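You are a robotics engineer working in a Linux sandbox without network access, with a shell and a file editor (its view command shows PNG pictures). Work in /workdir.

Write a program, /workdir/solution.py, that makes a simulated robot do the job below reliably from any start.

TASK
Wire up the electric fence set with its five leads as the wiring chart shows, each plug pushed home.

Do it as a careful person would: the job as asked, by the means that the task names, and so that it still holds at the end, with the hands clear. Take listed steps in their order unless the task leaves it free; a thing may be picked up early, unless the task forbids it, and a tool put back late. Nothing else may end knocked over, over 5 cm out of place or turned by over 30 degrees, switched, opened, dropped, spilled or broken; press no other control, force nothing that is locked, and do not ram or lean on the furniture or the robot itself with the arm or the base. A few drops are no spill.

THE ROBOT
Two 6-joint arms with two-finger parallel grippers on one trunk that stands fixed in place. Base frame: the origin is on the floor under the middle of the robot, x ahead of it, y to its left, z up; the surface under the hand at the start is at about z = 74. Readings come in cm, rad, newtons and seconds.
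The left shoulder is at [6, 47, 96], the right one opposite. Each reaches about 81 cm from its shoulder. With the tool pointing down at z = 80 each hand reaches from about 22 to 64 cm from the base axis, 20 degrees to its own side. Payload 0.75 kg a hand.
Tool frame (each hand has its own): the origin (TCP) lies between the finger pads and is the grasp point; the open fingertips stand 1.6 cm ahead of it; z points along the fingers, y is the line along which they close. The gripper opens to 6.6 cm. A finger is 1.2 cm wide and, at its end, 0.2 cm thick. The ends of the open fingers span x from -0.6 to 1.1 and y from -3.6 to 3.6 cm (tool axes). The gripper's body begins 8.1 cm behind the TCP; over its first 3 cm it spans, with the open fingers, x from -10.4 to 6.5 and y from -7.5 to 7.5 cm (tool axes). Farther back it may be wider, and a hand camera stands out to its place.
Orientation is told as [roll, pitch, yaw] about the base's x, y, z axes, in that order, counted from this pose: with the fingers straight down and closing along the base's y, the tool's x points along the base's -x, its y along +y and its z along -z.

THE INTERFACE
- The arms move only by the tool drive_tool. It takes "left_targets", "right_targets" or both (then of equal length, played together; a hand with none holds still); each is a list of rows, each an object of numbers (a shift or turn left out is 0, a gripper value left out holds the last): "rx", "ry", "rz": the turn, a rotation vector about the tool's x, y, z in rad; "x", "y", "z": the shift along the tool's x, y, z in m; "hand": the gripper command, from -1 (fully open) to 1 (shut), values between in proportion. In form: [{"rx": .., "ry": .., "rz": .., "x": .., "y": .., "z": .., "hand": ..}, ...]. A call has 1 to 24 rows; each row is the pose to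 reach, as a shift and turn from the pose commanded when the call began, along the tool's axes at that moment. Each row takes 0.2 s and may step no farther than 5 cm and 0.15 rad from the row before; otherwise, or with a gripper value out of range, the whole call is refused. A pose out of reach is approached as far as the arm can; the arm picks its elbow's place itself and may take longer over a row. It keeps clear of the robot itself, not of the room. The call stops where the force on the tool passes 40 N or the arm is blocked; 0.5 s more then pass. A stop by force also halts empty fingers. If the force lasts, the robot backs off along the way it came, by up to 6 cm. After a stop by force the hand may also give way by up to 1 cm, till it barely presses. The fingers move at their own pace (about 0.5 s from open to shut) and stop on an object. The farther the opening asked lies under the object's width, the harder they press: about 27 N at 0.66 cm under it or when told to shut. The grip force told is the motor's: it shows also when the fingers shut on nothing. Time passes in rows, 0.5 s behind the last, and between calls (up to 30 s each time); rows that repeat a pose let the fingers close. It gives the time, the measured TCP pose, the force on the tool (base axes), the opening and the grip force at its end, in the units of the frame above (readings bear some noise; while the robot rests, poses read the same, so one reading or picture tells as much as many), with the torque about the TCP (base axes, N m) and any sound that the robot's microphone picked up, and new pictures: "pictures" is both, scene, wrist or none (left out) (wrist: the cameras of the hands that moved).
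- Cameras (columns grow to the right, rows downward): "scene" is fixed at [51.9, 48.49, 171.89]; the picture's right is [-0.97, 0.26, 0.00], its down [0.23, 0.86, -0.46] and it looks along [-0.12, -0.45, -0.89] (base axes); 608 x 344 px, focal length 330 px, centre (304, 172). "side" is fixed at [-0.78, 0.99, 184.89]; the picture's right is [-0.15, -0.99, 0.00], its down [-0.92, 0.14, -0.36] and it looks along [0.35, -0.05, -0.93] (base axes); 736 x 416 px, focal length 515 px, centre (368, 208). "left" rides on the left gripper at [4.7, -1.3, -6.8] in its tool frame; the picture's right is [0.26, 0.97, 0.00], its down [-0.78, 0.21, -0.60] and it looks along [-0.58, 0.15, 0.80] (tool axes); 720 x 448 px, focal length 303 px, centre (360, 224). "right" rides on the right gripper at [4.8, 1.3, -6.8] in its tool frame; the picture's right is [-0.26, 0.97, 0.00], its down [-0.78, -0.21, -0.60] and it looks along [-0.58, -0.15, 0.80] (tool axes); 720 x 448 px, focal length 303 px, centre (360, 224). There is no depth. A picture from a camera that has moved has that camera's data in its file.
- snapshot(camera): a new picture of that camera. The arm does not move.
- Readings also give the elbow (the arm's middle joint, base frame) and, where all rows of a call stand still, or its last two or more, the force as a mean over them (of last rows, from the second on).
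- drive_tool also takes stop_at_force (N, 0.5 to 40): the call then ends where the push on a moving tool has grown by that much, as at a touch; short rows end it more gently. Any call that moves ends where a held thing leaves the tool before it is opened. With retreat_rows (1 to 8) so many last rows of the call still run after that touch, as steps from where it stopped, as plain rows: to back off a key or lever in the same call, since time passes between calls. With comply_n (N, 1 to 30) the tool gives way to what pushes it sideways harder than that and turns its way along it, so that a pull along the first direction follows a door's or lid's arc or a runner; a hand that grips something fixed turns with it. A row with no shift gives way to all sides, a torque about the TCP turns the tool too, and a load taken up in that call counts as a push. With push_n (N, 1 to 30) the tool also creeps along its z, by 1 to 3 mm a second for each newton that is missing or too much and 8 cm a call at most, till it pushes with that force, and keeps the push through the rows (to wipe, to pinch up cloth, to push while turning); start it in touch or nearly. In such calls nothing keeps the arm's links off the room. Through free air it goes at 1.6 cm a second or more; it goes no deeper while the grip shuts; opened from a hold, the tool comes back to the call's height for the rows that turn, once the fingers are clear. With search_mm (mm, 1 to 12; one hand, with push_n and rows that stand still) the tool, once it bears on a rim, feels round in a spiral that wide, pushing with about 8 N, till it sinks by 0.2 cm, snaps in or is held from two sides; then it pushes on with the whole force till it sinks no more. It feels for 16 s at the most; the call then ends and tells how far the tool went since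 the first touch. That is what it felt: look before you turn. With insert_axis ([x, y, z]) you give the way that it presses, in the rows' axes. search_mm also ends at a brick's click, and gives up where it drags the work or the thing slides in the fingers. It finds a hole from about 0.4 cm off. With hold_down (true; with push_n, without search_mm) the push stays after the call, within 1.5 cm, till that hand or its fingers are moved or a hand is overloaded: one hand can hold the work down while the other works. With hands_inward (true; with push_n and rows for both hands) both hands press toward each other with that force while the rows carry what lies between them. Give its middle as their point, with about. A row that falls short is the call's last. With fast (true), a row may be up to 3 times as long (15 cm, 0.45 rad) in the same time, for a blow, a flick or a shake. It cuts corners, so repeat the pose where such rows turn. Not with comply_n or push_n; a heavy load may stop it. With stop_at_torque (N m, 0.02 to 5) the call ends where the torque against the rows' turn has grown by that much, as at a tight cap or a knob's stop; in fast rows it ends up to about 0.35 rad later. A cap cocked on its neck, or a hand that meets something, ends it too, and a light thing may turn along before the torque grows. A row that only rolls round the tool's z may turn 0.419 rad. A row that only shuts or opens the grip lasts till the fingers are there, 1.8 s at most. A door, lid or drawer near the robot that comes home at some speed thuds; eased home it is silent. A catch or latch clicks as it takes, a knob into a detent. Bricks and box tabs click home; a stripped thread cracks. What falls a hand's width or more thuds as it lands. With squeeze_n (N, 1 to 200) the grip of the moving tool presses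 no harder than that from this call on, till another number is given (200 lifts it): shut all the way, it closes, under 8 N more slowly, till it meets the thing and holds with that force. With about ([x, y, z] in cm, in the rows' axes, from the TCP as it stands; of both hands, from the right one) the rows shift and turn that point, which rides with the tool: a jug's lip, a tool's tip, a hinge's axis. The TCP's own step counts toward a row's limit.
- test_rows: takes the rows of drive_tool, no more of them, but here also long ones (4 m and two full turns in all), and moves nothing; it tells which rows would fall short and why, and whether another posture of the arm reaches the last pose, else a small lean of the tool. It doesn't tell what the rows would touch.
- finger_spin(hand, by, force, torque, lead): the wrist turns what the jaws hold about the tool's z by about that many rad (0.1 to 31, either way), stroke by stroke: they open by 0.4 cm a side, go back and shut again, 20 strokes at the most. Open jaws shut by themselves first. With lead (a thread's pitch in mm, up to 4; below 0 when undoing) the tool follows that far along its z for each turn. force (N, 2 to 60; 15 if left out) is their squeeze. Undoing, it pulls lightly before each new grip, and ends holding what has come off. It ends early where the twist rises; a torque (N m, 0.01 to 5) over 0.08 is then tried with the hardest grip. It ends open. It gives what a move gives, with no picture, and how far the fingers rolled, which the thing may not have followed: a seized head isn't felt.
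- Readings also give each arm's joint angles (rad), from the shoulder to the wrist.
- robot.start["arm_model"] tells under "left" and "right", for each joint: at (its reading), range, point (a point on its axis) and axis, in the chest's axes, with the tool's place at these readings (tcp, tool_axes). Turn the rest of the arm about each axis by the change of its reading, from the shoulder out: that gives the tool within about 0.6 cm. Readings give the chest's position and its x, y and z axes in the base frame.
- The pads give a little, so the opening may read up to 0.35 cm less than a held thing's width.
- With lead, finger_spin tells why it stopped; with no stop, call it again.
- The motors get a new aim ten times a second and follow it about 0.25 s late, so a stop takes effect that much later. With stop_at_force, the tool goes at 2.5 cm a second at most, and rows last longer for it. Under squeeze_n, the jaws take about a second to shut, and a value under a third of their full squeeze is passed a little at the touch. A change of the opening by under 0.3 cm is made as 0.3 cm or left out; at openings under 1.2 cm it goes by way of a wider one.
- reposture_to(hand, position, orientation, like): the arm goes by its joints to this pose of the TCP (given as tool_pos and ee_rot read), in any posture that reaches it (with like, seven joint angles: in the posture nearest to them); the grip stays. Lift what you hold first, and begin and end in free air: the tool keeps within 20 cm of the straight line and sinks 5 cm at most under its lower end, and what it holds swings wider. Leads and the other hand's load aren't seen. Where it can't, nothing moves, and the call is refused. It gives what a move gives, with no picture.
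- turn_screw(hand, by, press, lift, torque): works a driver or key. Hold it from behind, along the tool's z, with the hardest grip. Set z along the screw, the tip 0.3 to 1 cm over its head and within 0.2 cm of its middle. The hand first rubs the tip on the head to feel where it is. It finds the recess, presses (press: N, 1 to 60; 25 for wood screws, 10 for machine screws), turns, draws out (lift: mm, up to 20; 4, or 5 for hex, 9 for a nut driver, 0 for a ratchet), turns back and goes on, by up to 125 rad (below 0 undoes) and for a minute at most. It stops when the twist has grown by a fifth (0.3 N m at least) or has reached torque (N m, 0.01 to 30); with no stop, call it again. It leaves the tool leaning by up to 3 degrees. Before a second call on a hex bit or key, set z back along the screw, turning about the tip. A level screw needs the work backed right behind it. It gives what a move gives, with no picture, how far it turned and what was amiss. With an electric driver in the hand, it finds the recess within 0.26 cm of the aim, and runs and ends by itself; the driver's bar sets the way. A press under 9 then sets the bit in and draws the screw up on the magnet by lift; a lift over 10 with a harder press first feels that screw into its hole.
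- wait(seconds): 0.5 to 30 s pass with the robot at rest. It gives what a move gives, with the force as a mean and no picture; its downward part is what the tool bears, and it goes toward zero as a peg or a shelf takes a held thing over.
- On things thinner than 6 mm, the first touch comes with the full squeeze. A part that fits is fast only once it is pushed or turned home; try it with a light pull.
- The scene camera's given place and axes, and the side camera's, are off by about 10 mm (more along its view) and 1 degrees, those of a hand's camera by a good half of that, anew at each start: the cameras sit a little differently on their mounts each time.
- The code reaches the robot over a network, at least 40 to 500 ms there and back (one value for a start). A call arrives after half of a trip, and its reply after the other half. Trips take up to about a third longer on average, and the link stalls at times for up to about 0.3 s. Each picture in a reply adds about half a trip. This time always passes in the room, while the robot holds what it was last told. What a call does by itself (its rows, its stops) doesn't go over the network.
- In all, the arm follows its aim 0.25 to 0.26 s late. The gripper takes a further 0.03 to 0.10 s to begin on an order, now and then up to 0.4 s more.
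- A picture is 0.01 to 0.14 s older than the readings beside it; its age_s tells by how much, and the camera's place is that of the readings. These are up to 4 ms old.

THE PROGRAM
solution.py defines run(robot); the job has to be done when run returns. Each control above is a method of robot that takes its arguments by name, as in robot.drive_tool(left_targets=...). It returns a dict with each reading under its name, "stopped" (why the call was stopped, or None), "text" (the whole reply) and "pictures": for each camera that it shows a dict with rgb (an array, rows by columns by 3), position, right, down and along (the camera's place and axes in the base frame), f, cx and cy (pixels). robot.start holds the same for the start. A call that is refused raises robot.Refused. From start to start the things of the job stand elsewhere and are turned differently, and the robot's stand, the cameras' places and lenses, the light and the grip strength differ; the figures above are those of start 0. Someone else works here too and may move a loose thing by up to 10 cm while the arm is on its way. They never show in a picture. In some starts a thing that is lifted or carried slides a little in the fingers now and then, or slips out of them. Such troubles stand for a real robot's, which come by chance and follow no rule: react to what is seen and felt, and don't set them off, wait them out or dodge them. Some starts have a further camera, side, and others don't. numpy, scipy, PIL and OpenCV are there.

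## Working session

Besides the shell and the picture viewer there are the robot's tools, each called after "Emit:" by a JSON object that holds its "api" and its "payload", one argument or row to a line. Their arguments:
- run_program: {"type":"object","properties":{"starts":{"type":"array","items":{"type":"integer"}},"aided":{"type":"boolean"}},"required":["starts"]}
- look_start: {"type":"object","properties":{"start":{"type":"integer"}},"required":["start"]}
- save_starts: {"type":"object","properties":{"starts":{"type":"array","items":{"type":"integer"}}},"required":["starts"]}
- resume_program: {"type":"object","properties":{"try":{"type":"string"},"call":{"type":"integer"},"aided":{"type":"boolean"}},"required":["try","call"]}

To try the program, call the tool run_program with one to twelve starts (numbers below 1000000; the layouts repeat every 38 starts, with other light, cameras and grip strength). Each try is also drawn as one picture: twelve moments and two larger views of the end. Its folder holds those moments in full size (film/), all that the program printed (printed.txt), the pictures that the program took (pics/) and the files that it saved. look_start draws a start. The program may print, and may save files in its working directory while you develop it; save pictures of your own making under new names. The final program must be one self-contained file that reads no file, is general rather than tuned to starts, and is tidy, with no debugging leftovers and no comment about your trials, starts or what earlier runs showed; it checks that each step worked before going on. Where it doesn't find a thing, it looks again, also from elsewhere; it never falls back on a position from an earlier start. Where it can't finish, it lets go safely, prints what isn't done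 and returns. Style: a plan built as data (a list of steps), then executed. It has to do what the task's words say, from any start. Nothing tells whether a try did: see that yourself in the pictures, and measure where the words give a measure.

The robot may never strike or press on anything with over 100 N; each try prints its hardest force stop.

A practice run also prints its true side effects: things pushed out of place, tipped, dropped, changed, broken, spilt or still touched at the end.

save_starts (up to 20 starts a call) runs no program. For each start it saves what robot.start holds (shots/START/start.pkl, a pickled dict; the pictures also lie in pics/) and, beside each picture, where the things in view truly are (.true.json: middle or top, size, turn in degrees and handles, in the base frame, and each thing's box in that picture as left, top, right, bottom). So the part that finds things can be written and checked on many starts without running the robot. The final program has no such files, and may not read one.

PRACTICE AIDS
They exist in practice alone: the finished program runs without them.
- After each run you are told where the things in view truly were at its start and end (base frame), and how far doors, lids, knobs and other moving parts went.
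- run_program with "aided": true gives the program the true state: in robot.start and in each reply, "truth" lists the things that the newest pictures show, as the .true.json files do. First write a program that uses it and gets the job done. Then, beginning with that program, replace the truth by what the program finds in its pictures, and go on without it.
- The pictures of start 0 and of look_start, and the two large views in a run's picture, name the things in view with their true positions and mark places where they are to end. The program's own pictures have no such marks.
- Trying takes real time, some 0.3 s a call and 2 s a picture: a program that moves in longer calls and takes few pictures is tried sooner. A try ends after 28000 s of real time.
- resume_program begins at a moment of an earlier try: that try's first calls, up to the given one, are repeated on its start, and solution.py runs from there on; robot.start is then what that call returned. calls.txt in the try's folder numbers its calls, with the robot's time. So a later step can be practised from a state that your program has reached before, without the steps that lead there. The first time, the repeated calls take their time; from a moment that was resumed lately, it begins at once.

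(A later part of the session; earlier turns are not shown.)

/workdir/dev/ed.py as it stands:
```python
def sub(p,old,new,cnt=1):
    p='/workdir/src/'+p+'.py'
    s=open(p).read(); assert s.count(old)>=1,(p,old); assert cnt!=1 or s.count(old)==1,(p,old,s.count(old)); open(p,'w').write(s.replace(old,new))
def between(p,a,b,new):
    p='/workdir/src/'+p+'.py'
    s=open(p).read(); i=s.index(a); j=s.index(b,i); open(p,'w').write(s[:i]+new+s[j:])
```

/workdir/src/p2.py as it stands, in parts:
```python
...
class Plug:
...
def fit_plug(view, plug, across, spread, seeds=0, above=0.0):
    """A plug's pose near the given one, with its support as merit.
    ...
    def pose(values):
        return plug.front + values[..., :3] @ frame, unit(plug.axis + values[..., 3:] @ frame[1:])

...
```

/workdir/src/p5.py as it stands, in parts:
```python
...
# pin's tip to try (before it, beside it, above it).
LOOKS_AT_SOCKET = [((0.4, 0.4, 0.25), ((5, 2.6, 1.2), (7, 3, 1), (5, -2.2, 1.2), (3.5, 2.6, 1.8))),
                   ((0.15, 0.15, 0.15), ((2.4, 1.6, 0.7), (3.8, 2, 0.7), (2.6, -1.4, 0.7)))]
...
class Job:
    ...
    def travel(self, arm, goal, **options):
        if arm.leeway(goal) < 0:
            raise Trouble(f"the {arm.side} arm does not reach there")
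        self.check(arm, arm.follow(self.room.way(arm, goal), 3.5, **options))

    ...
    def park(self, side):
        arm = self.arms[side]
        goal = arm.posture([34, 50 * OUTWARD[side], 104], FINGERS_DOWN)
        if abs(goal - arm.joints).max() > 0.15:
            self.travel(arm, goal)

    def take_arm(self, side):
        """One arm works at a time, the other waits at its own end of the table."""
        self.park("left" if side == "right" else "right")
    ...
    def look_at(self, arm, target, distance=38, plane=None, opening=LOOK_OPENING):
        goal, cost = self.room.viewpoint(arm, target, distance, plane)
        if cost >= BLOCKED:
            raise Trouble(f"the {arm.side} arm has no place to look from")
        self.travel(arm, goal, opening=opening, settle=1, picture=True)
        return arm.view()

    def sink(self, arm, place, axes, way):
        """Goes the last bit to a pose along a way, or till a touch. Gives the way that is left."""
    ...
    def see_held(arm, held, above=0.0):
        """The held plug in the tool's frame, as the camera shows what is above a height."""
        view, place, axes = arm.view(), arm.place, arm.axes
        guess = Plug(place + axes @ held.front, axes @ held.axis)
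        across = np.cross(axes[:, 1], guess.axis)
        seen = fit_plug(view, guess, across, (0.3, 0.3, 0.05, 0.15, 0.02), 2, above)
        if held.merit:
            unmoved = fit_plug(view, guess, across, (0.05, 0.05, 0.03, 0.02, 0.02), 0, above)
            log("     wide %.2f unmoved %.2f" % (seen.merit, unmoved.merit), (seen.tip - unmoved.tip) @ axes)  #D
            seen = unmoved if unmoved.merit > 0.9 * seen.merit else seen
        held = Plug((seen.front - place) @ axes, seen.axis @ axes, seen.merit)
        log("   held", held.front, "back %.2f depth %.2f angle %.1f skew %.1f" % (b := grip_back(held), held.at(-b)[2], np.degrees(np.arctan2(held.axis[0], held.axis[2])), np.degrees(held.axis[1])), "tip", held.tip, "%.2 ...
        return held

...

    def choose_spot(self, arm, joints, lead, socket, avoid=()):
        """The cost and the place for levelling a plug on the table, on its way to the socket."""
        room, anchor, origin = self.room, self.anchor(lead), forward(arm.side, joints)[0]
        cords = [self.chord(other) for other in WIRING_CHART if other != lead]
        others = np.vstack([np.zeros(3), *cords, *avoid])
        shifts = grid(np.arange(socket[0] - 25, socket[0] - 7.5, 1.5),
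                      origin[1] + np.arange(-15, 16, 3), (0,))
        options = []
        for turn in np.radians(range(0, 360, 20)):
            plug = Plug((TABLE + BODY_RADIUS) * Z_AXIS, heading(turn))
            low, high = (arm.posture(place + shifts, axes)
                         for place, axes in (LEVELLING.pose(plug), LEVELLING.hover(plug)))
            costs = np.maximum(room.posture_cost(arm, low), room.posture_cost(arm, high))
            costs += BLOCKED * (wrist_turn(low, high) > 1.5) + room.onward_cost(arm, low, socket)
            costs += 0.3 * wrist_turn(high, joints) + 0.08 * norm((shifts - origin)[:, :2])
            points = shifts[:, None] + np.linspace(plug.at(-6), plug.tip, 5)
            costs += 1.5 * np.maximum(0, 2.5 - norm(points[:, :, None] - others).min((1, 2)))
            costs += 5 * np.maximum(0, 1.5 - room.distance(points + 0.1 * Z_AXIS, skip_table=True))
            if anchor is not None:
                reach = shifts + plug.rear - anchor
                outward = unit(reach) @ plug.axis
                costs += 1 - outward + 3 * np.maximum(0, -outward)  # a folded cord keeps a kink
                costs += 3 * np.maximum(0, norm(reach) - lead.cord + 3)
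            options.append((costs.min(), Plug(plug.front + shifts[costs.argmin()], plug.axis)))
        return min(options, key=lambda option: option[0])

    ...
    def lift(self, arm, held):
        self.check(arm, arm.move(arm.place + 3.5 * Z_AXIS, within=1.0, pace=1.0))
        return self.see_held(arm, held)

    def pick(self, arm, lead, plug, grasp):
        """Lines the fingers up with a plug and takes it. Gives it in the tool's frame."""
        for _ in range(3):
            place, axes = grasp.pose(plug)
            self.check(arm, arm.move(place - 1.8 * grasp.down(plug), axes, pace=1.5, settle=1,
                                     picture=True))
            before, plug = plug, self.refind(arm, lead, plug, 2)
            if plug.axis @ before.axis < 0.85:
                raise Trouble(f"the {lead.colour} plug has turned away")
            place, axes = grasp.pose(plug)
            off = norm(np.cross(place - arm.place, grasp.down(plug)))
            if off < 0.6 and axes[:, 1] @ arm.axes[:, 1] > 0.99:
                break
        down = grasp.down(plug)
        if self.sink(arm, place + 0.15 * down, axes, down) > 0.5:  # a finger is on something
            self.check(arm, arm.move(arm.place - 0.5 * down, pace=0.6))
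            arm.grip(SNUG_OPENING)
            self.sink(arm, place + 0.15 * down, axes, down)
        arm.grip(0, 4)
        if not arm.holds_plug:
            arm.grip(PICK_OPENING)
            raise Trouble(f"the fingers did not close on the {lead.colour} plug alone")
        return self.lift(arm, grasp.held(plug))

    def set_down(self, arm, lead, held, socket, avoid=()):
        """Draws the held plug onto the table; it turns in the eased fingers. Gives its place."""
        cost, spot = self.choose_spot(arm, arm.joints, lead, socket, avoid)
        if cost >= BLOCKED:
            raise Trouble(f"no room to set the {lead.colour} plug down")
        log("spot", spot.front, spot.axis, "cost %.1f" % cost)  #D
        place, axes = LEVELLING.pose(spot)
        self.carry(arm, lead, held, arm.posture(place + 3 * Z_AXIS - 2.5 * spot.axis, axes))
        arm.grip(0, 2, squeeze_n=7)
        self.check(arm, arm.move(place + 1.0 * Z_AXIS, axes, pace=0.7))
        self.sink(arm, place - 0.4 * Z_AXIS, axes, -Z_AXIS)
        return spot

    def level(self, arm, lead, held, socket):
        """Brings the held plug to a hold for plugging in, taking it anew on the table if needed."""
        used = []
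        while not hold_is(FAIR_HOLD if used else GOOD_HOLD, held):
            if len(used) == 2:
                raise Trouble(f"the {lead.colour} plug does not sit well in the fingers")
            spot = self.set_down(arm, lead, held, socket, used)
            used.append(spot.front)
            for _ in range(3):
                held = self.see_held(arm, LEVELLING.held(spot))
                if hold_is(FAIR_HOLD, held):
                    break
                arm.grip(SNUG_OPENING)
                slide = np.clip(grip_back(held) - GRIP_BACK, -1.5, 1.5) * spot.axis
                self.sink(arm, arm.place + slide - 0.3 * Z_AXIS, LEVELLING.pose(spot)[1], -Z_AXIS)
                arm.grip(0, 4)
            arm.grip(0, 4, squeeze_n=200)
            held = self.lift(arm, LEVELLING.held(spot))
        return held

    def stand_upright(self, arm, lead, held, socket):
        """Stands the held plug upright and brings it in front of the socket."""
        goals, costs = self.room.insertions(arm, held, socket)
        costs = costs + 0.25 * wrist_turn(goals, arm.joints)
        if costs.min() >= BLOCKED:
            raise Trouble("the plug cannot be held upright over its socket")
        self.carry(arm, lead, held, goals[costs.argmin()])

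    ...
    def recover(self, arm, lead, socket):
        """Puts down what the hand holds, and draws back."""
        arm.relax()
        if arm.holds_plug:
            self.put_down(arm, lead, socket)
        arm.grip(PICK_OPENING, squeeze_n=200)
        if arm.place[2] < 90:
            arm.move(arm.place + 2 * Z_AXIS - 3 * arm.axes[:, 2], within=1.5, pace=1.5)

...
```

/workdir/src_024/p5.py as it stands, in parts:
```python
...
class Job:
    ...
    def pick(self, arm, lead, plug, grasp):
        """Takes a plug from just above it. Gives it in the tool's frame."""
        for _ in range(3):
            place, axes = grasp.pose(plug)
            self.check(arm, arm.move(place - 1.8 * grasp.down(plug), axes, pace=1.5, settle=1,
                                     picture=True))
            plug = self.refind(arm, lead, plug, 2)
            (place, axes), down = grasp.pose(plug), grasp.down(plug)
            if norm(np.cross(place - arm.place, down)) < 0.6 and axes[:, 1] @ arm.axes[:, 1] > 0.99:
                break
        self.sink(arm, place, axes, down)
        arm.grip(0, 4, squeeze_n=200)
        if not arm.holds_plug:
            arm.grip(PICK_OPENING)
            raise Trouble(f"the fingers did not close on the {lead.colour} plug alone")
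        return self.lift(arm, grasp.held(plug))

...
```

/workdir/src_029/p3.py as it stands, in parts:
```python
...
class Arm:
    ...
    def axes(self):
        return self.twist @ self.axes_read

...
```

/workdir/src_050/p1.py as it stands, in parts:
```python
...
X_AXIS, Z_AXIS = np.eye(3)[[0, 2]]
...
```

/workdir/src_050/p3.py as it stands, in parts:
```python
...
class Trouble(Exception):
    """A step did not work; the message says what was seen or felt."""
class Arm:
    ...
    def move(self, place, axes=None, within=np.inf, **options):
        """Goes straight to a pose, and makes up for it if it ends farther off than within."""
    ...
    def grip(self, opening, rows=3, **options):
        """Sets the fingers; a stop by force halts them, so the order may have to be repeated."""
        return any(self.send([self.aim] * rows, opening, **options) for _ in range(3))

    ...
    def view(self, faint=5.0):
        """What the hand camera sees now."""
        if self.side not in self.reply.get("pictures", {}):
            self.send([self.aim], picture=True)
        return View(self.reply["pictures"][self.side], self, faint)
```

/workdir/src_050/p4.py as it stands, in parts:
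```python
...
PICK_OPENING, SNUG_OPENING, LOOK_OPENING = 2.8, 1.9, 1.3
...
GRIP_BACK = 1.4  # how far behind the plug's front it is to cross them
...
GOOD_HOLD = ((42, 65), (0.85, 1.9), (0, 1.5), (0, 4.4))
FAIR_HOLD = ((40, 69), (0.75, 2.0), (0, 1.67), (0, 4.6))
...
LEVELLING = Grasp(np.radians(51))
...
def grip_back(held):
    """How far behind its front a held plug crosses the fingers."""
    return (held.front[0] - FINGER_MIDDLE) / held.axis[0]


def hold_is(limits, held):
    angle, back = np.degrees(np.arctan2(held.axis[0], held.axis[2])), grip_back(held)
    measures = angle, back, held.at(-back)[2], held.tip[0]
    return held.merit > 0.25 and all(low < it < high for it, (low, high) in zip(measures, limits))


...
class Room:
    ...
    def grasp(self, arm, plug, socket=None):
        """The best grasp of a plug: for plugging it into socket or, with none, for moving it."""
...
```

```bash
cd /workdir/dev && python - <<'EOF'
from ed import *
sub('p5','''        seen = fit_plug(view, guess, across, (0.3, 0.3, 0.05, 0.15, 0.02), 2, above)
''','''        along, seeds = (0.3, 2) if held.merit else (0.55, 3)
        seen = fit_plug(view, guess, across, (along, 0.3, 0.05, 0.15, 0.02), seeds, above)
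''')
sub('p4','held.merit > 0.25 and','held.merit > 0.35 and')
sub('p5','''        if self.sink(arm, place + 0.15 * down, axes, down) > 0.5:  # a finger is on something
''','''        place = place + (0.15 if grasp.angle < np.radians(65) else -0.05) * down
        if self.sink(arm, place, axes, down) > 0.5:  # a finger is on something
''')
sub('p5','''            self.sink(arm, place + 0.15 * down, axes, down)
''','''            self.sink(arm, place, axes, down)
''')
sub('p5','def set_down(self, arm, lead, held, socket, avoid=()):','def set_down(self, arm, lead, held, socket):')
sub('p5','self.choose_spot(arm, arm.joints, lead, socket, avoid)','self.choose_spot(arm, arm.joints, lead, socket)')
sub('p5','def choose_spot(self, arm, joints, lead, socket, avoid=()):','def choose_spot(self, arm, joints, lead, socket):')
sub('p5','np.vstack([np.zeros(3), *cords, *avoid])','np.vstack([np.zeros(3), *cords])')
between('p5','        used = []\n','    def stand_upright','''        if hold_is(GOOD_HOLD, held):
            return held
        spot = self.set_down(arm, lead, held, socket)
        held = self.see_held(arm, LEVELLING.held(spot))
        for _ in range(2):
            if not hold_is(FAIR_HOLD, held):
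                arm.grip(SNUG_OPENING)
                slide = np.clip(grip_back(held) - GRIP_BACK, -1.5, 1.5) * spot.axis
                self.sink(arm, arm.place + slide - 0.3 * Z_AXIS, LEVELLING.pose(spot)[1], -Z_AXIS)
                arm.grip(0, 4)
                held = self.see_held(arm, LEVELLING.held(spot))
        if not hold_is(FAIR_HOLD, held):
            arm.grip(PICK_OPENING)
            raise Trouble(f"the {lead.colour} plug does not sit well in the fingers")
        arm.grip(0, 4, squeeze_n=200)
        return self.lift(arm, held)

''')
sub('p5','arm.move(arm.place + 2 * Z_AXIS - 3 * arm.axes[:, 2], within=1.5, pace=1.5)','arm.move(arm.place + 3 * Z_AXIS - 6 * arm.axes[:, 2], within=1.5, pace=1.5)')
sub('p5','''        self.travel(arm, goal, opening=opening, settle=1, picture=True)
        return arm.view()
''','''        self.travel(arm, goal)
        arm.grip(opening, picture=True)
        return arm.view()
''')
sub('p5','LOOKS_AT_SOCKET = [((0.4, 0.4, 0.25),','LOOKS_AT_SOCKET = [((0.4, 0.4, 0.3),')
EOF
cd .. && python dev/build.py dev p1 p2 p3 p4 p5 && python dev/names.py; sed -n '/def survey/,/def plugs_in/p' src/p5.py
```

```text
undefined {'log_call', 'log', 'builtins', 'log_truth'}
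unused ['*', '_', '__init__']
long lines 14 of 1717
    def survey(self):
        """Finds the board, the errors of each arm's readings, and the loose plugs."""
        views = []
        for side, y, near in (("right", -30, (6, 7)), ("left", 16, (3, 2))):
            arm = self.take_arm(side) if side == "left" else self.arms[side]
            self.calibrate(arm, y)
            views.append(arm.view())
            showing = 0
            for x, aside in ((40, 0), (49, 0), (58, 0), (53, 10), (45, -10), (56, -8)):
                if showing < 2:
                    views.append(self.look_at(arm, np.array([x, y + aside, TABLE])))
                    showing += bool(identify_sockets(views[-1]))
            if not showing:
                raise Trouble(f"the {side} camera finds no sockets")
            self.room = Room(fit_board(views)[0])
            for k, distance, plane in zip(near, (17, 24), (None, X_AXIS)):
                views.append(self.look_at(arm, self.room.sockets[SOCKET_NAMES[k]], distance, plane))
        board, calibrations = fit_board(views)
        log("board", board, [(v.arm.side[0], list(identify_sockets(v))) for v in views])  #D
        self.room = Room(board)
        for arm, calibration in calibrations.items():
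            arm.adopt(calibration)
        for lead in WIRING_CHART:
            plugs = distinct(plug for view in views for plug in self.plugs_in(view, lead, (0,)))[:2]
            self.loose[lead] = plugs
            if len(plugs) == 2:
                shows = cord_shows(views, lead.colour, plugs[0].at(-4.5), plugs[1].at(-4.5))
                self.exposure[lead] = np.clip(shows, 0.15 if lead.colour == "black" else 0, 0.3)
            log("loose", lead.colour, [(p.middle, round(p.merit, 2)) for p in self.loose[lead]], "exposure %.2f" % self.exposure[lead])  #D

    def plugs_in(self, view, lead, dips, ground=TABLE, least=CERTAIN):
```

Emit:
{"api": "run_program", "payload": {
  "starts": [17,18,19,21,24,26,27,29,32,34,35,36],
  "aided": true
}}

```text
start 17: the program ran to its end; ended at 1114 s after 574 calls; force stops 0; side effects: none; picture: runs/051_start17/film.png
truly, at the start (base frame, cm): yellow lead middle [40.7, 19.5, 74.3]; yellow jack plug middle [42.5, 37.1, 74.7], turned 174.0 degrees; yellow jack plug middle [38.9, 1.9, 74.7], turned 174.0 degrees; blue lead middle [33.2, 15.2, 74.3]; blue jack plug middle [33.2, 32.9, 74.7], turned -180.0 degrees; blue jack plug middle [33.2, -2.5, 74.7], turned -180.0 degrees; black lead middle [25.8, -19.5, 74.3]; black jack plug middle [29.0, -5.6, 74.7], turned 167.0 degrees; black jack plug middle [22.7, -33.3, 74.7], turned 167.0 degrees; red lead middle [31.8, -33.8, 74.3]; red jack plug middle [33.7, -16.2, 74.7], turned 174.0 degrees; red jack plug middle [30.0, -51.4, 74.7], turned 174.0 degrees; green lead middle [38.4, -25.2, 74.3]; green jack plug middle [40.0, -7.6, 74.7], turned 175.0 degrees; green jack plug middle [36.8, -42.9, 74.7], turned 175.0 degrees
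truly, at the end (base frame, cm): yellow lead middle [51.0, 17.4, 88.1]; yellow jack plug middle [50.0, 27.5, 80.5], turned -30.0 degrees; yellow jack plug middle [50.0, 6.2, 80.5], turned 95.0 degrees; blue lead middle [50.4, 10.4, 89.1]; blue jack plug middle [50.0, 17.0, 80.5], turned -24.0 degrees; blue jack plug middle [50.0, 1.0, 80.5], turned 81.0 degrees; black lead middle [52.1, -8.4, 88.2]; black jack plug middle [50.0, -4.2, 80.5], turned -80.0 degrees; black jack plug middle [50.0, -13.3, 80.5], turned 105.0 degrees; red lead middle [52.0, -29.7, 84.8]; red jack plug middle [50.0, -20.0, 80.5], turned -81.0 degrees; red jack plug middle [50.0, -36.5, 80.5], turned 21.0 degrees; green lead middle [51.6, -32.8, 88.8]; green jack plug middle [50.0, -25.7, 80.5], turned -12.0 degrees; green jack plug middle [50.0, -42.5, 80.5], turned 87.0 degrees

start 18: the program ran to its end; ended at 1277 s after 697 calls; force stops 0; side effects: none; picture: runs/051_start18/film.png
truly, at the start (base frame, cm): yellow lead middle [39.6, 24.6, 74.3]; yellow jack plug middle [39.6, 42.3, 74.7], turned 180.0 degrees; yellow jack plug middle [39.5, 6.9, 74.7], turned 180.0 degrees; blue lead middle [27.3, 20.1, 74.3]; blue jack plug middle [24.4, 37.5, 74.7], turned -171.0 degrees; blue jack plug middle [30.2, 2.6, 74.7], turned -171.0 degrees; black lead middle [25.8, -6.9, 74.3]; black jack plug middle [22.4, 6.9, 74.7], turned -166.0 degrees; black jack plug middle [29.2, -20.7, 74.7], turned -166.0 degrees; red lead middle [28.8, -27.2, 74.3]; red jack plug middle [31.8, -9.8, 74.7], turned 170.0 degrees; red jack plug middle [25.9, -44.7, 74.7], turned 170.0 degrees; green lead middle [41.6, -27.5, 74.3]; green jack plug middle [41.6, -9.8, 74.7],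 turned -180.0 degrees; green jack plug middle [41.6, -45.2, 74.7], turned -180.0 degrees; wiring chart middle [69.9, -5.2, 87.4], turned -93.0 degrees
truly, at the end (base frame, cm): yellow lead middle [50.9, 21.6, 88.5]; yellow jack plug middle [50.0, 32.5, 80.5], turned -85.0 degrees; yellow jack plug middle [50.0, 11.2, 80.5], turned 10.0 degrees; blue lead middle [50.1, 15.5, 89.1]; blue jack plug middle [50.0, 22.0, 80.5], turned -24.0 degrees; blue jack plug middle [50.0, 6.0, 80.5], turned 79.0 degrees; black lead middle [49.4, -2.5, 87.4]; black jack plug middle [50.0, 0.8, 80.5], turned -28.0 degrees; black jack plug middle [50.0, -8.3, 80.5], turned 90.0 degrees; red lead middle [52.3, -23.5, 88.8]; red jack plug middle [50.0, -15.0, 80.5], turned -84.0 degrees; red jack plug middle [50.0, -31.5, 80.5], turned 29.0 degrees; green lead middle [52.6, -30.1, 88.5]; green jack plug middle [50.0, -20.7, 80.5], turned -94.0 degrees; green jack plug middle [50.0, -37.5, 80.5], turned 71.0 degrees

start 19: the program ran to its end; ended at 1383 s after 697 calls; force stops 0; side effects: none; picture: runs/051_start19/film.png
truly, at the start (base frame, cm): yellow lead middle [46.7, 13.7, 74.3]; yellow jack plug middle [46.8, 31.4, 74.7], turned 180.0 degrees; yellow jack plug middle [46.7, -4.0, 74.7], turned 180.0 degrees; blue lead middle [33.0, -1.7, 74.3]; blue jack plug middle [38.0, 15.2, 74.7], turned 164.0 degrees; blue jack plug middle [28.0, -18.7, 74.7], turned 164.0 degrees; black lead middle [34.6, -24.0, 74.3]; black jack plug middle [34.7, -9.8, 74.7], turned 180.0 degrees; black jack plug middle [34.5, -38.2, 74.7], turned 180.0 degrees; red lead middle [36.7, -34.9, 74.3]; red jack plug middle [38.9, -17.4, 74.7], turned 171.0 degrees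; red jack plug middle [33.5, -52.4, 74.7], turned 171.0 degrees; green lead middle [45.7, -36.3, 74.3]; green jack plug middle [45.9, -18.6, 74.7], turned 179.0 degrees; green jack plug middle [45.4, -54.0, 74.7], turned 179.0 degrees
truly, at the end (base frame, cm): yellow lead middle [55.6, 11.6, 88.6]; yellow jack plug middle [55.0, 22.5, 80.5], turned -100.0 degrees; yellow jack plug middle [55.0, 1.2, 80.5], turned 20.0 degrees; blue lead middle [53.6, 4.1, 89.7]; blue jack plug middle [55.0, 12.0, 80.5], turned -78.0 degrees; blue jack plug middle [55.0, -4.0, 80.5], turned 8.0 degrees; black lead middle [56.4, -13.7, 88.6]; black jack plug middle [55.0, -9.2, 80.5], turned -83.0 degrees; black jack plug middle [55.0, -18.3, 80.5], turned 93.0 degrees; red lead middle [56.1, -33.7, 89.7]; red jack plug middle [55.0, -25.0, 80.5], turned -84.0 degrees; red jack plug middle [55.0, -41.5, 80.5], turned 31.0 degrees; green lead middle [55.9, -38.3, 89.8]; green jack plug middle [55.0, -30.7, 80.5], turned -105.0 degrees; green jack plug middle [55.0, -47.5, 80.5], turned -90.0 degrees

start 21: the program ran to its end; ended at 1006 s after 607 calls; force stops 0; side effects: none; picture: runs/051_start21/film.png
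truly, at the start (base frame, cm): yellow lead middle [39.2, 24.1, 74.3]; yellow jack plug middle [40.1, 41.8, 74.7], turned 177.0 degrees; yellow jack plug middle [38.4, 6.4, 74.7], turned 177.0 degrees; blue lead middle [25.7, 16.8, 74.3]; blue jack plug middle [28.5, 34.3, 74.7], turned 171.0 degrees; blue jack plug middle [22.9, -0.7, 74.7], turned 171.0 degrees; black lead middle [26.1, 4.7, 74.3]; black jack plug middle [28.9, 18.6, 74.7], turned 169.0 degrees; black jack plug middle [23.4, -9.2, 74.7], turned 169.0 degrees; red lead middle [32.3, -9.3, 74.3]; red jack plug middle [30.6, 8.3, 74.7], turned -175.0 degrees; red jack plug middle [34.0, -26.9, 74.7], turned -175.0 degrees; green lead middle [40.0, -22.6, 74.3]; green jack plug middle [41.4, -4.9, 74.7], turned 175.0 degrees; green jack plug middle [38.6, -40.2, 74.7], turned 175.0 degrees; wiring chart middle [70.4, -4.5, 87.4], turned -83.0 degrees
truly, at the end (base frame, cm): yellow lead middle [51.5, 26.6, 88.4]; yellow jack plug middle [50.0, 37.5, 80.5], turned -78.0 degrees; yellow jack plug middle [50.0, 16.2, 80.5], turned 25.0 degrees; blue lead middle [50.0, 18.3, 89.8]; blue jack plug middle [50.0, 27.0, 80.5], turned -75.0 degrees; blue jack plug middle [50.0, 11.0, 80.5], turned -8.0 degrees; black lead middle [51.0, 1.0, 88.7]; black jack plug middle [50.0, 5.8, 80.5], turned -80.0 degrees; black jack plug middle [50.0, -3.3, 80.5], turned 45.0 degrees; red lead middle [51.5, -18.7, 89.7]; red jack plug middle [50.0, -10.0, 80.5], turned -85.0 degrees; red jack plug middle [50.0, -26.5, 80.5], turned 39.0 degrees; green lead middle [51.6, -24.6, 89.5]; green jack plug middle [50.0, -15.7, 80.5], turned -94.0 degrees; green jack plug middle [50.0, -32.5, 80.5], turned 56.0 degrees

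start 24: the program ran to its end; ended at 1064 s after 657 calls; force stops 0; side effects: none; picture: runs/051_start24/film.png
truly, at the start (base frame, cm): yellow lead middle [40.6, 16.6, 74.3]; yellow jack plug middle [41.5, 34.3, 74.7], turned 177.0 degrees; yellow jack plug middle [39.8, -1.1, 74.7], turned 177.0 degrees; blue lead middle [34.0, 13.1, 74.3]; blue jack plug middle [33.6, 30.8, 74.7], turned -179.0 degrees; blue jack plug middle [34.4, -4.6, 74.7], turned -179.0 degrees; black lead middle [23.9, -10.5, 74.3]; black jack plug middle [24.1, 3.7, 74.7], turned 179.0 degrees; black jack plug middle [23.8, -24.7, 74.7], turned 179.0 degrees; red lead middle [32.1, -31.4, 74.3]; red jack plug middle [31.4, -13.7, 74.7], turned -178.0 degrees; red jack plug middle [32.9, -49.1, 74.7], turned -178.0 degrees; green lead middle [40.9, -37.1, 74.3]; green jack plug middle [40.5, -19.4, 74.7], turned -179.0 degrees; green jack plug middle [41.2, -54.8, 74.7], turned -179.0 degrees; wiring chart middle [70.5, -9.6, 87.4], turned -96.0 degrees
truly, at the end (base frame, cm): yellow lead middle [50.7, 17.4, 88.2]; yellow jack plug middle [50.0, 27.5, 80.5], turned -26.0 degrees; yellow jack plug middle [50.0, 6.2, 80.5], turned 84.0 degrees; blue lead middle [50.3, 10.4, 89.1]; blue jack plug middle [50.0, 17.0, 80.5], turned -22.0 degrees; blue jack plug middle [50.0, 1.0, 80.5], turned 78.0 degrees; black lead middle [50.9, -9.2, 88.5]; black jack plug middle [50.0, -4.2, 80.5], turned -83.0 degrees; black jack plug middle [50.0, -13.3, 80.5], turned 29.0 degrees; red lead middle [51.6, -29.6, 84.7]; red jack plug middle [50.0, -20.0, 80.5], turned -81.0 degrees; red jack plug middle [50.0, -36.5, 80.5], turned 15.0 degrees; green lead middle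 [50.7, -32.9, 89.1]; green jack plug middle [50.0, -25.7, 80.5], turned -11.0 degrees; green jack plug middle [50.0, -42.5, 80.5], turned 74.0 degrees

start 26: the program ran to its end; ended at 1044 s after 633 calls; force stops 0; side effects: none; picture: runs/051_start26/film.png
truly, at the start (base frame, cm): yellow lead middle [43.2, 17.7, 74.3]; yellow jack plug middle [43.9, 35.4, 74.7], turned 178.0 degrees; yellow jack plug middle [42.6, 0.0, 74.7], turned 178.0 degrees; blue lead middle [28.4, 11.3, 74.3]; blue jack plug middle [27.5, 28.9, 74.7], turned -177.0 degrees; blue jack plug middle [29.3, -6.4, 74.7], turned -177.0 degrees; black lead middle [32.1, -13.9, 74.3]; black jack plug middle [34.9, 0.0, 74.7], turned 168.0 degrees; black jack plug middle [29.2, -27.8, 74.7], turned 168.0 degrees; red lead middle [37.9, -34.2, 74.3]; red jack plug middle [39.3, -16.5, 74.7], turned 176.0 degrees; red jack plug middle [36.6, -51.8, 74.7], turned 176.0 degrees; green lead middle [43.0, -26.7, 74.3]; green jack plug middle [43.5, -9.0, 74.7], turned 178.0 degrees; green jack plug middle [42.4, -44.4, 74.7], turned 178.0 degrees
truly, at the end (base frame, cm): yellow lead middle [55.5, 17.4, 88.3]; yellow jack plug middle [55.0, 27.5, 80.5], turned -23.0 degrees; yellow jack plug middle [55.0, 6.2, 80.5], turned 95.0 degrees; blue lead middle [54.6, 10.5, 89.0]; blue jack plug middle [55.0, 17.0, 80.5], turned -19.0 degrees; blue jack plug middle [55.0, 1.0, 80.5], turned 70.0 degrees; black lead middle [56.7, -8.7, 88.5]; black jack plug middle [55.0, -4.2, 80.5], turned -79.0 degrees; black jack plug middle [55.0, -13.3, 80.5], turned 89.0 degrees; red lead middle [56.7, -28.9, 89.5]; red jack plug middle [55.0, -20.0, 80.5], turned -81.0 degrees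; red jack plug middle [55.0, -36.5, 80.5], turned 39.0 degrees; green lead middle [56.8, -34.4, 89.4]; green jack plug middle [55.0, -25.7, 80.5], turned -95.0 degrees; green jack plug middle [55.0, -42.5, 80.5], turned 47.0 degrees

start 27: the program ran to its end; ended at 1222 s after 636 calls; force stops 0; side effects: none; picture: runs/051_start27/film.png
truly, at the start (base frame, cm): yellow lead middle [41.2, 14.1, 74.3]; yellow jack plug middle [42.0, 31.8, 74.7], turned 177.0 degrees; yellow jack plug middle [40.3, -3.6, 74.7], turned 177.0 degrees; blue lead middle [28.4, 13.6, 74.3]; blue jack plug middle [24.2, 30.8, 74.7], turned -166.0 degrees; blue jack plug middle [32.5, -3.6, 74.7], turned -166.0 degrees; black lead middle [25.7, -12.7, 74.3]; black jack plug middle [23.2, 1.2, 74.7], turned -170.0 degrees; black jack plug middle [28.3, -26.7, 74.7], turned -170.0 degrees; red lead middle [28.9, -30.0, 74.3]; red jack plug middle [31.0, -12.4, 74.7], turned 173.0 degrees; red jack plug middle [26.8, -47.5, 74.7], turned 173.0 degrees; green lead middle [35.2, -33.7, 74.3]; green jack plug middle [34.5, -16.0, 74.7], turned -178.0 degrees; green jack plug middle [35.9, -51.3, 74.7], turned -178.0 degrees; wiring chart middle [72.9, -9.5, 87.4], turned -96.0 degrees
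truly, at the end (base frame, cm): yellow lead middle [50.3, 17.5, 87.7]; yellow jack plug middle [50.0, 27.5, 80.5], turned 3.0 degrees; yellow jack plug middle [50.0, 6.2, 80.5], turned 98.0 degrees; blue lead middle [52.4, 10.3, 88.3]; blue jack plug middle [50.0, 17.0, 80.5], turned -37.0 degrees; blue jack plug middle [50.0, 1.0, 80.5], turned 79.0 degrees; black lead middle [50.9, -7.4, 87.8]; black jack plug middle [50.0, -4.2, 80.5], turned -64.0 degrees; black jack plug middle [50.0, -13.3, 80.5], turned 87.0 degrees; red lead middle [50.2, -26.9, 89.1]; red jack plug middle [50.0, -20.0, 80.5], turned -33.0 degrees; red jack plug middle [50.0, -36.5, 80.5], turned 84.0 degrees; green lead middle [52.5, -34.6, 89.0]; green jack plug middle [50.0, -25.7, 80.5], turned -81.0 degrees; green jack plug middle [50.0, -42.5, 80.5], turned 26.0 degrees

start 29: the program ran to its end; ended at 1065 s after 636 calls; force stops 0; side effects: none; picture: runs/051_start29/film.png
truly, at the start (base frame, cm): yellow lead middle [46.2, 19.4, 74.3]; yellow jack plug middle [47.7, 37.1, 74.7], turned 175.0 degrees; yellow jack plug middle [44.7, 1.8, 74.7], turned 175.0 degrees; blue lead middle [34.5, 17.7, 74.3]; blue jack plug middle [29.4, 34.6, 74.7], turned -163.0 degrees; blue jack plug middle [39.7, 0.7, 74.7], turned -163.0 degrees; black lead middle [32.6, -10.9, 74.3]; black jack plug middle [32.2, 3.3, 74.7], turned -178.0 degrees; black jack plug middle [33.0, -25.1, 74.7], turned -178.0 degrees; red lead middle [36.1, -31.6, 74.3]; red jack plug middle [34.1, -14.0, 74.7], turned -173.0 degrees; red jack plug middle [38.2, -49.2, 74.7], turned -173.0 degrees; green lead middle [47.2, -37.2, 74.3]; green jack plug middle [47.4, -19.5, 74.7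], turned 180.0 degrees; green jack plug middle [47.1, -54.9, 74.7], turned 179.0 degrees; wiring chart middle [74.4, -1.2, 87.4], turned -85.0 degrees
truly, at the end (base frame, cm): yellow lead middle [54.3, 17.3, 87.9]; yellow jack plug middle [55.0, 27.5, 80.5], turned 14.0 degrees; yellow jack plug middle [55.0, 6.2, 80.5], turned 100.0 degrees; blue lead middle [55.1, 10.3, 89.1]; blue jack plug middle [55.0, 17.0, 80.5], turned -27.0 degrees; blue jack plug middle [55.0, 1.0, 80.5], turned 72.0 degrees; black lead middle [56.6, -8.7, 88.5]; black jack plug middle [55.0, -4.2, 80.5], turned -81.0 degrees; black jack plug middle [55.0, -13.3, 80.5], turned 77.0 degrees; red lead middle [56.4, -29.6, 84.4]; red jack plug middle [55.0, -20.0, 80.5], turned -82.0 degrees; red jack plug middle [55.0, -36.5, 80.5], turned 14.0 degrees; green lead middle [55.7, -33.0, 89.1]; green jack plug middle [55.0, -25.7, 80.5], turned -6.0 degrees; green jack plug middle [55.0, -42.5, 80.5], turned 77.0 degrees

start 32: the program ran to its end; ended at 1172 s after 714 calls; force stops 0; side effects: none; picture: runs/051_start32/film.png
truly, at the start (base frame, cm): yellow lead middle [44.6, 17.0, 74.3]; yellow jack plug middle [45.1, 34.7, 74.7], turned 178.0 degrees; yellow jack plug middle [44.1, -0.7, 74.7], turned 178.0 degrees; blue lead middle [34.4, 13.4, 74.3]; blue jack plug middle [28.8, 30.2, 74.7], turned -162.0 degrees; blue jack plug middle [39.9, -3.4, 74.7], turned -162.0 degrees; black lead middle [31.0, -13.4, 74.3]; black jack plug middle [32.2, 0.8, 74.7], turned 175.0 degrees; black jack plug middle [29.7, -27.5, 74.7], turned 175.0 degrees; red lead middle [38.3, -37.4, 74.3]; red jack plug middle [39.2, -19.7, 74.7], turned 177.0 degrees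; red jack plug middle [37.4, -55.1, 74.7], turned 177.0 degrees; green lead middle [45.2, -36.1, 74.3]; green jack plug middle [46.0, -18.5, 74.7], turned 178.0 degrees; green jack plug middle [44.5, -53.8, 74.7], turned 177.0 degrees
truly, at the end (base frame, cm): yellow lead middle [55.5, 17.4, 88.1]; yellow jack plug middle [55.0, 27.5, 80.5], turned -39.0 degrees; yellow jack plug middle [55.0, 6.2, 80.5], turned 99.0 degrees; blue lead middle [54.9, 10.5, 89.0]; blue jack plug middle [55.0, 17.0, 80.5], turned -38.0 degrees; blue jack plug middle [55.0, 1.0, 80.5], turned 90.0 degrees; black lead middle [57.0, -8.4, 88.2]; black jack plug middle [55.0, -4.2, 80.5], turned -81.0 degrees; black jack plug middle [55.0, -13.3, 80.5], turned 110.0 degrees; red lead middle [56.0, -28.9, 89.7]; red jack plug middle [55.0, -20.0, 80.5], turned -80.0 degrees; red jack plug middle [55.0, -36.5, 80.5], turned 16.0 degrees; green lead middle [55.7, -34.6, 89.5]; green jack plug middle [55.0, -25.7, 80.5], turned -94.0 degrees; green jack plug middle [55.0, -42.5, 80.5], turned 33.0 degrees

start 34: the program ran to its end; ended at 1145 s after 653 calls; force stops 0; side effects: none; picture: runs/051_start34/film.png
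truly, at the start (base frame, cm): yellow lead middle [39.6, 18.0, 74.3]; yellow jack plug middle [40.4, 35.7, 74.7], turned 177.0 degrees; yellow jack plug middle [38.8, 0.4, 74.7], turned 177.0 degrees; blue lead middle [32.9, 15.7, 74.3]; blue jack plug middle [32.8, 33.4, 74.7], turned -180.0 degrees; blue jack plug middle [33.0, -2.0, 74.7], turned -180.0 degrees; black lead middle [22.1, -15.5, 74.3]; black jack plug middle [22.4, -1.3, 74.7], turned 179.0 degrees; black jack plug middle [21.9, -29.7, 74.7], turned 179.0 degrees; red lead middle [33.2, -28.8, 74.3]; red jack plug middle [34.4, -11.1, 74.7], turned 176.0 degrees; red jack plug middle [32.1, -46.4, 74.7], turned 176.0 degrees; green lead middle [41.3, -27.3, 74.3]; green jack plug middle [41.9, -9.6, 74.7], turned 178.0 degrees; green jack plug middle [40.8, -45.0, 74.7], turned 178.0 degrees; wiring chart middle [74.2, -20.5, 87.4], turned -89.0 degrees
truly, at the end (base frame, cm): yellow lead middle [50.9, 16.6, 88.5]; yellow jack plug middle [50.0, 27.5, 80.5], turned -94.0 degrees; yellow jack plug middle [50.0, 6.2, 80.5], turned 26.0 degrees; blue lead middle [50.0, 10.4, 89.2]; blue jack plug middle [50.0, 17.0, 80.5], turned -24.0 degrees; blue jack plug middle [50.0, 1.0, 80.5], turned 84.0 degrees; black lead middle [50.4, -9.2, 88.8]; black jack plug middle [50.0, -4.2, 80.5], turned -65.0 degrees; black jack plug middle [50.0, -13.3, 80.5], turned 29.0 degrees; red lead middle [51.2, -28.8, 89.7]; red jack plug middle [50.0, -20.0, 80.5], turned -81.0 degrees; red jack plug middle [50.0, -36.5, 80.5], turned 31.0 degrees; green lead middle [51.0, -34.4, 89.6]; green jack plug middle [50.0, -25.7, 80.5], turned -96.0 degrees; green jack plug middle [50.0, -42.5, 80.5], turned 41.0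 degrees

start 35: the program ran to its end; ended at 1283 s after 675 calls; force stops 0; side effects: none; picture: runs/051_start35/film.png
truly, at the start (base frame, cm): yellow lead middle [37.7, 25.6, 74.3]; yellow jack plug middle [38.8, 43.3, 74.7], turned 176.0 degrees; yellow jack plug middle [36.6, 8.0, 74.7], turned 176.0 degrees; blue lead middle [22.6, 20.9, 74.3]; blue jack plug middle [23.1, 38.5, 74.7], turned 178.0 degrees; blue jack plug middle [22.0, 3.2, 74.7], turned 178.0 degrees; black lead middle [27.8, -5.1, 74.3]; black jack plug middle [28.2, 9.1, 74.7], turned 178.0 degrees; black jack plug middle [27.4, -19.3, 74.7], turned 178.0 degrees; red lead middle [29.1, -19.1, 74.3]; red jack plug middle [32.3, -1.7, 74.7], turned 169.0 degrees; red jack plug middle [25.9, -36.5, 74.7], turned 169.0 degrees; green lead middle [40.3, -16.8, 74.3]; green jack plug middle [41.5, 0.9, 74.7], turned 176.0 degrees; green jack plug middle [39.1, -34.4, 74.7], turned 176.0 degrees; wiring chart middle [68.4, 9.7, 87.4], turned -91.0 degrees
truly, at the end (base frame, cm): yellow lead middle [50.7, 27.4, 88.3]; yellow jack plug middle [50.0, 37.5, 80.5], turned -39.0 degrees; yellow jack plug middle [50.0, 16.2, 80.5], turned 98.0 degrees; blue lead middle [49.1, 18.8, 89.7]; blue jack plug middle [50.0, 27.0, 80.5], turned -77.0 degrees; blue jack plug middle [50.0, 11.0, 80.5], turned -7.0 degrees; black lead middle [48.9, 2.5, 87.5]; black jack plug middle [50.0, 5.8, 80.5], turned -45.0 degrees; black jack plug middle [50.0, -3.3, 80.5], turned 98.0 degrees; red lead middle [51.1, -18.7, 89.7]; red jack plug middle [50.0, -10.0, 80.5], turned -80.0 degrees; red jack plug middle [50.0, -26.5, 80.5], turned 37.0 degrees; green lead middle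 [51.7, -24.5, 89.5]; green jack plug middle [50.0, -15.7, 80.5], turned -93.0 degrees; green jack plug middle [50.0, -32.5, 80.5], turned 32.0 degrees

start 36: the program ran to its end; ended at 1173 s after 746 calls; force stops 0; side effects: none; picture: runs/051_start36/film.png
truly, at the start (base frame, cm): yellow lead middle [37.5, 13.7, 74.3]; yellow jack plug middle [36.5, 31.4, 74.7], turned -177.0 degrees; yellow jack plug middle [38.5, -3.9, 74.7], turned -177.0 degrees; blue lead middle [27.4, 3.8, 74.3]; blue jack plug middle [25.8, 21.4, 74.7], turned -175.0 degrees; blue jack plug middle [29.1, -13.9, 74.7], turned -175.0 degrees; black lead middle [23.1, -15.2, 74.3]; black jack plug middle [22.6, -1.0, 74.7], turned -178.0 degrees; black jack plug middle [23.6, -29.4, 74.7], turned -178.0 degrees; red lead middle [34.2, -37.2, 74.3]; red jack plug middle [34.3, -19.5, 74.7], turned 180.0 degrees; red jack plug middle [34.1, -54.9, 74.7], turned 180.0 degrees; green lead middle [38.6, -34.8, 74.3]; green jack plug middle [39.1, -17.1, 74.7], turned 178.0 degrees; green jack plug middle [38.1, -52.5, 74.7], turned 178.0 degrees; wiring chart middle [74.8, -8.7, 87.4], turned -76.0 degrees
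truly, at the end (base frame, cm): yellow lead middle [50.2, 17.4, 88.2]; yellow jack plug middle [50.0, 27.5, 80.5], turned -3.0 degrees; yellow jack plug middle [50.0, 6.2, 80.5], turned 95.0 degrees; blue lead middle [49.9, 10.6, 89.0]; blue jack plug middle [50.0, 17.0, 80.5], turned -25.0 degrees; blue jack plug middle [50.0, 1.0, 80.5], turned 84.0 degrees; black lead middle [51.5, -7.4, 87.4]; black jack plug middle [50.0, -4.2, 80.5], turned -64.0 degrees; black jack plug middle [50.0, -13.3, 80.5], turned 55.0 degrees; red lead middle [51.9, -28.6, 89.5]; red jack plug middle [50.0, -20.0, 80.5], turned -82.0 degrees; red jack plug middle [50.0, -36.5, 80.5], turned 39.0 degrees; green lead middle [50.9, -32.8, 88.7]; green jack plug middle [50.0, -25.7, 80.5], turned 7.0 degrees; green jack plug middle [50.0, -42.5, 80.5], turned 76.0 degrees
```

```bash
cd /workdir && cp -r src src_051 && for r in runs/051_*; do echo "== $r: $(grep -c 'is home' $r/log.txt) home"; grep -n "Could not\|NOT DONE\|CRASH\|thud" $r/log.txt | cut -c1-60,150-330 | cut -c1-220; done; cat dev/sum.sh
```

```text
== runs/051_start17: 10 home
== runs/051_start18: 10 home
452:Could not plug in the green lead's second end: the green
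== runs/051_start19: 10 home
789:Could not plug in the green lead's second end: the green
== runs/051_start21: 10 home
== runs/051_start24: 10 home
== runs/051_start26: 10 home
== runs/051_start27: 10 home
== runs/051_start29: 10 home
== runs/051_start32: 10 home
533:Could not plug in the green lead's second end: the plug 
== runs/051_start34: 10 home
== runs/051_start35: 10 home
== runs/051_start36: 10 home
415:Could not plug in the green lead's second end: the green
862:Could not plug in the yellow lead's second end: the yell
#!/bin/bash
# short summary of a run's log
for d in "$@"; do echo "== $d  home: $(grep -c 'is home\.' $d/log.txt) $(grep -o '^  \[[0-9]*\] t=[0-9]*' $d/log.txt | tail -1)"; awk '/^  \[[0-9]+\]/{n=$1; if ($0 ~ /stopped|left the tool|thud/ && $0 !~ /it sank and bears/) print n, substr($0, index($0,"stopped"),110)} /^plug in/{w=$3" "$4" "$5} /^   gap/{if ($2>0.1||$4<0.45||$6==0) print n,w,$1,$2,$4,$6} /^Could not|^NOT|CRASH|Error/{print n, $0}' $d/log.txt | sed "s/Could not plug in the//" | cut -c1-140; done
```

```bash
cd /workdir && for r in runs/051_*; do grep -n "Could not\|NOT DONE\|CRASH" $r/log.txt | sed "s|^|$r |"; done; bash dev/sum.sh runs/051_* | cut -c1-250 | head -80
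```

```text
runs/051_start18 452:Could not plug in the green lead's second end: the green plug does not sit well in the fingers.
runs/051_start19 789:Could not plug in the green lead's second end: the green plug does not sit well in the fingers.
runs/051_start32 533:Could not plug in the green lead's second end: the plug has shifted in the fingers.
runs/051_start36 415:Could not plug in the green lead's second end: the green plug does not sit well in the fingers.
runs/051_start36 862:Could not plug in the yellow lead's second end: the yellow plug does not sit well in the fingers.
== runs/051_start17  home: 10   [574] t=1113
== runs/051_start18  home: 10   [697] t=1276
[125]  green lead's second end: the green plug does not sit well in the fingers.
[437] red TESTE CERCA gap 0.11 0.70 1
== runs/051_start19  home: 10   [697] t=1383
[250]  green lead's second end: the green plug does not sit well in the fingers.
[323] green TESTE TERRA gap 0.13 0.72 1
== runs/051_start21  home: 10   [607] t=1006
== runs/051_start24  home: 10   [657] t=1064
== runs/051_start26  home: 10   [633] t=1044
== runs/051_start27  home: 10   [636] t=1222
== runs/051_start29  home: 10   [636] t=1065
== runs/051_start32  home: 10   [714] t=1172
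[159]  green lead's second end: the plug has shifted in the fingers.
[479] red TESTE CERCA gap 0.15 0.67 1
== runs/051_start34  home: 10   [653] t=1145
== runs/051_start35  home: 10   [675] t=1283
[519] red TESTE CERCA gap 0.30 0.67 1
== runs/051_start36  home: 10   [746] t=1173
[122]  green lead's second end: the green plug does not sit well in the fingers.
[301]  yellow lead's second end: the yellow plug does not sit well in the fingers.
```

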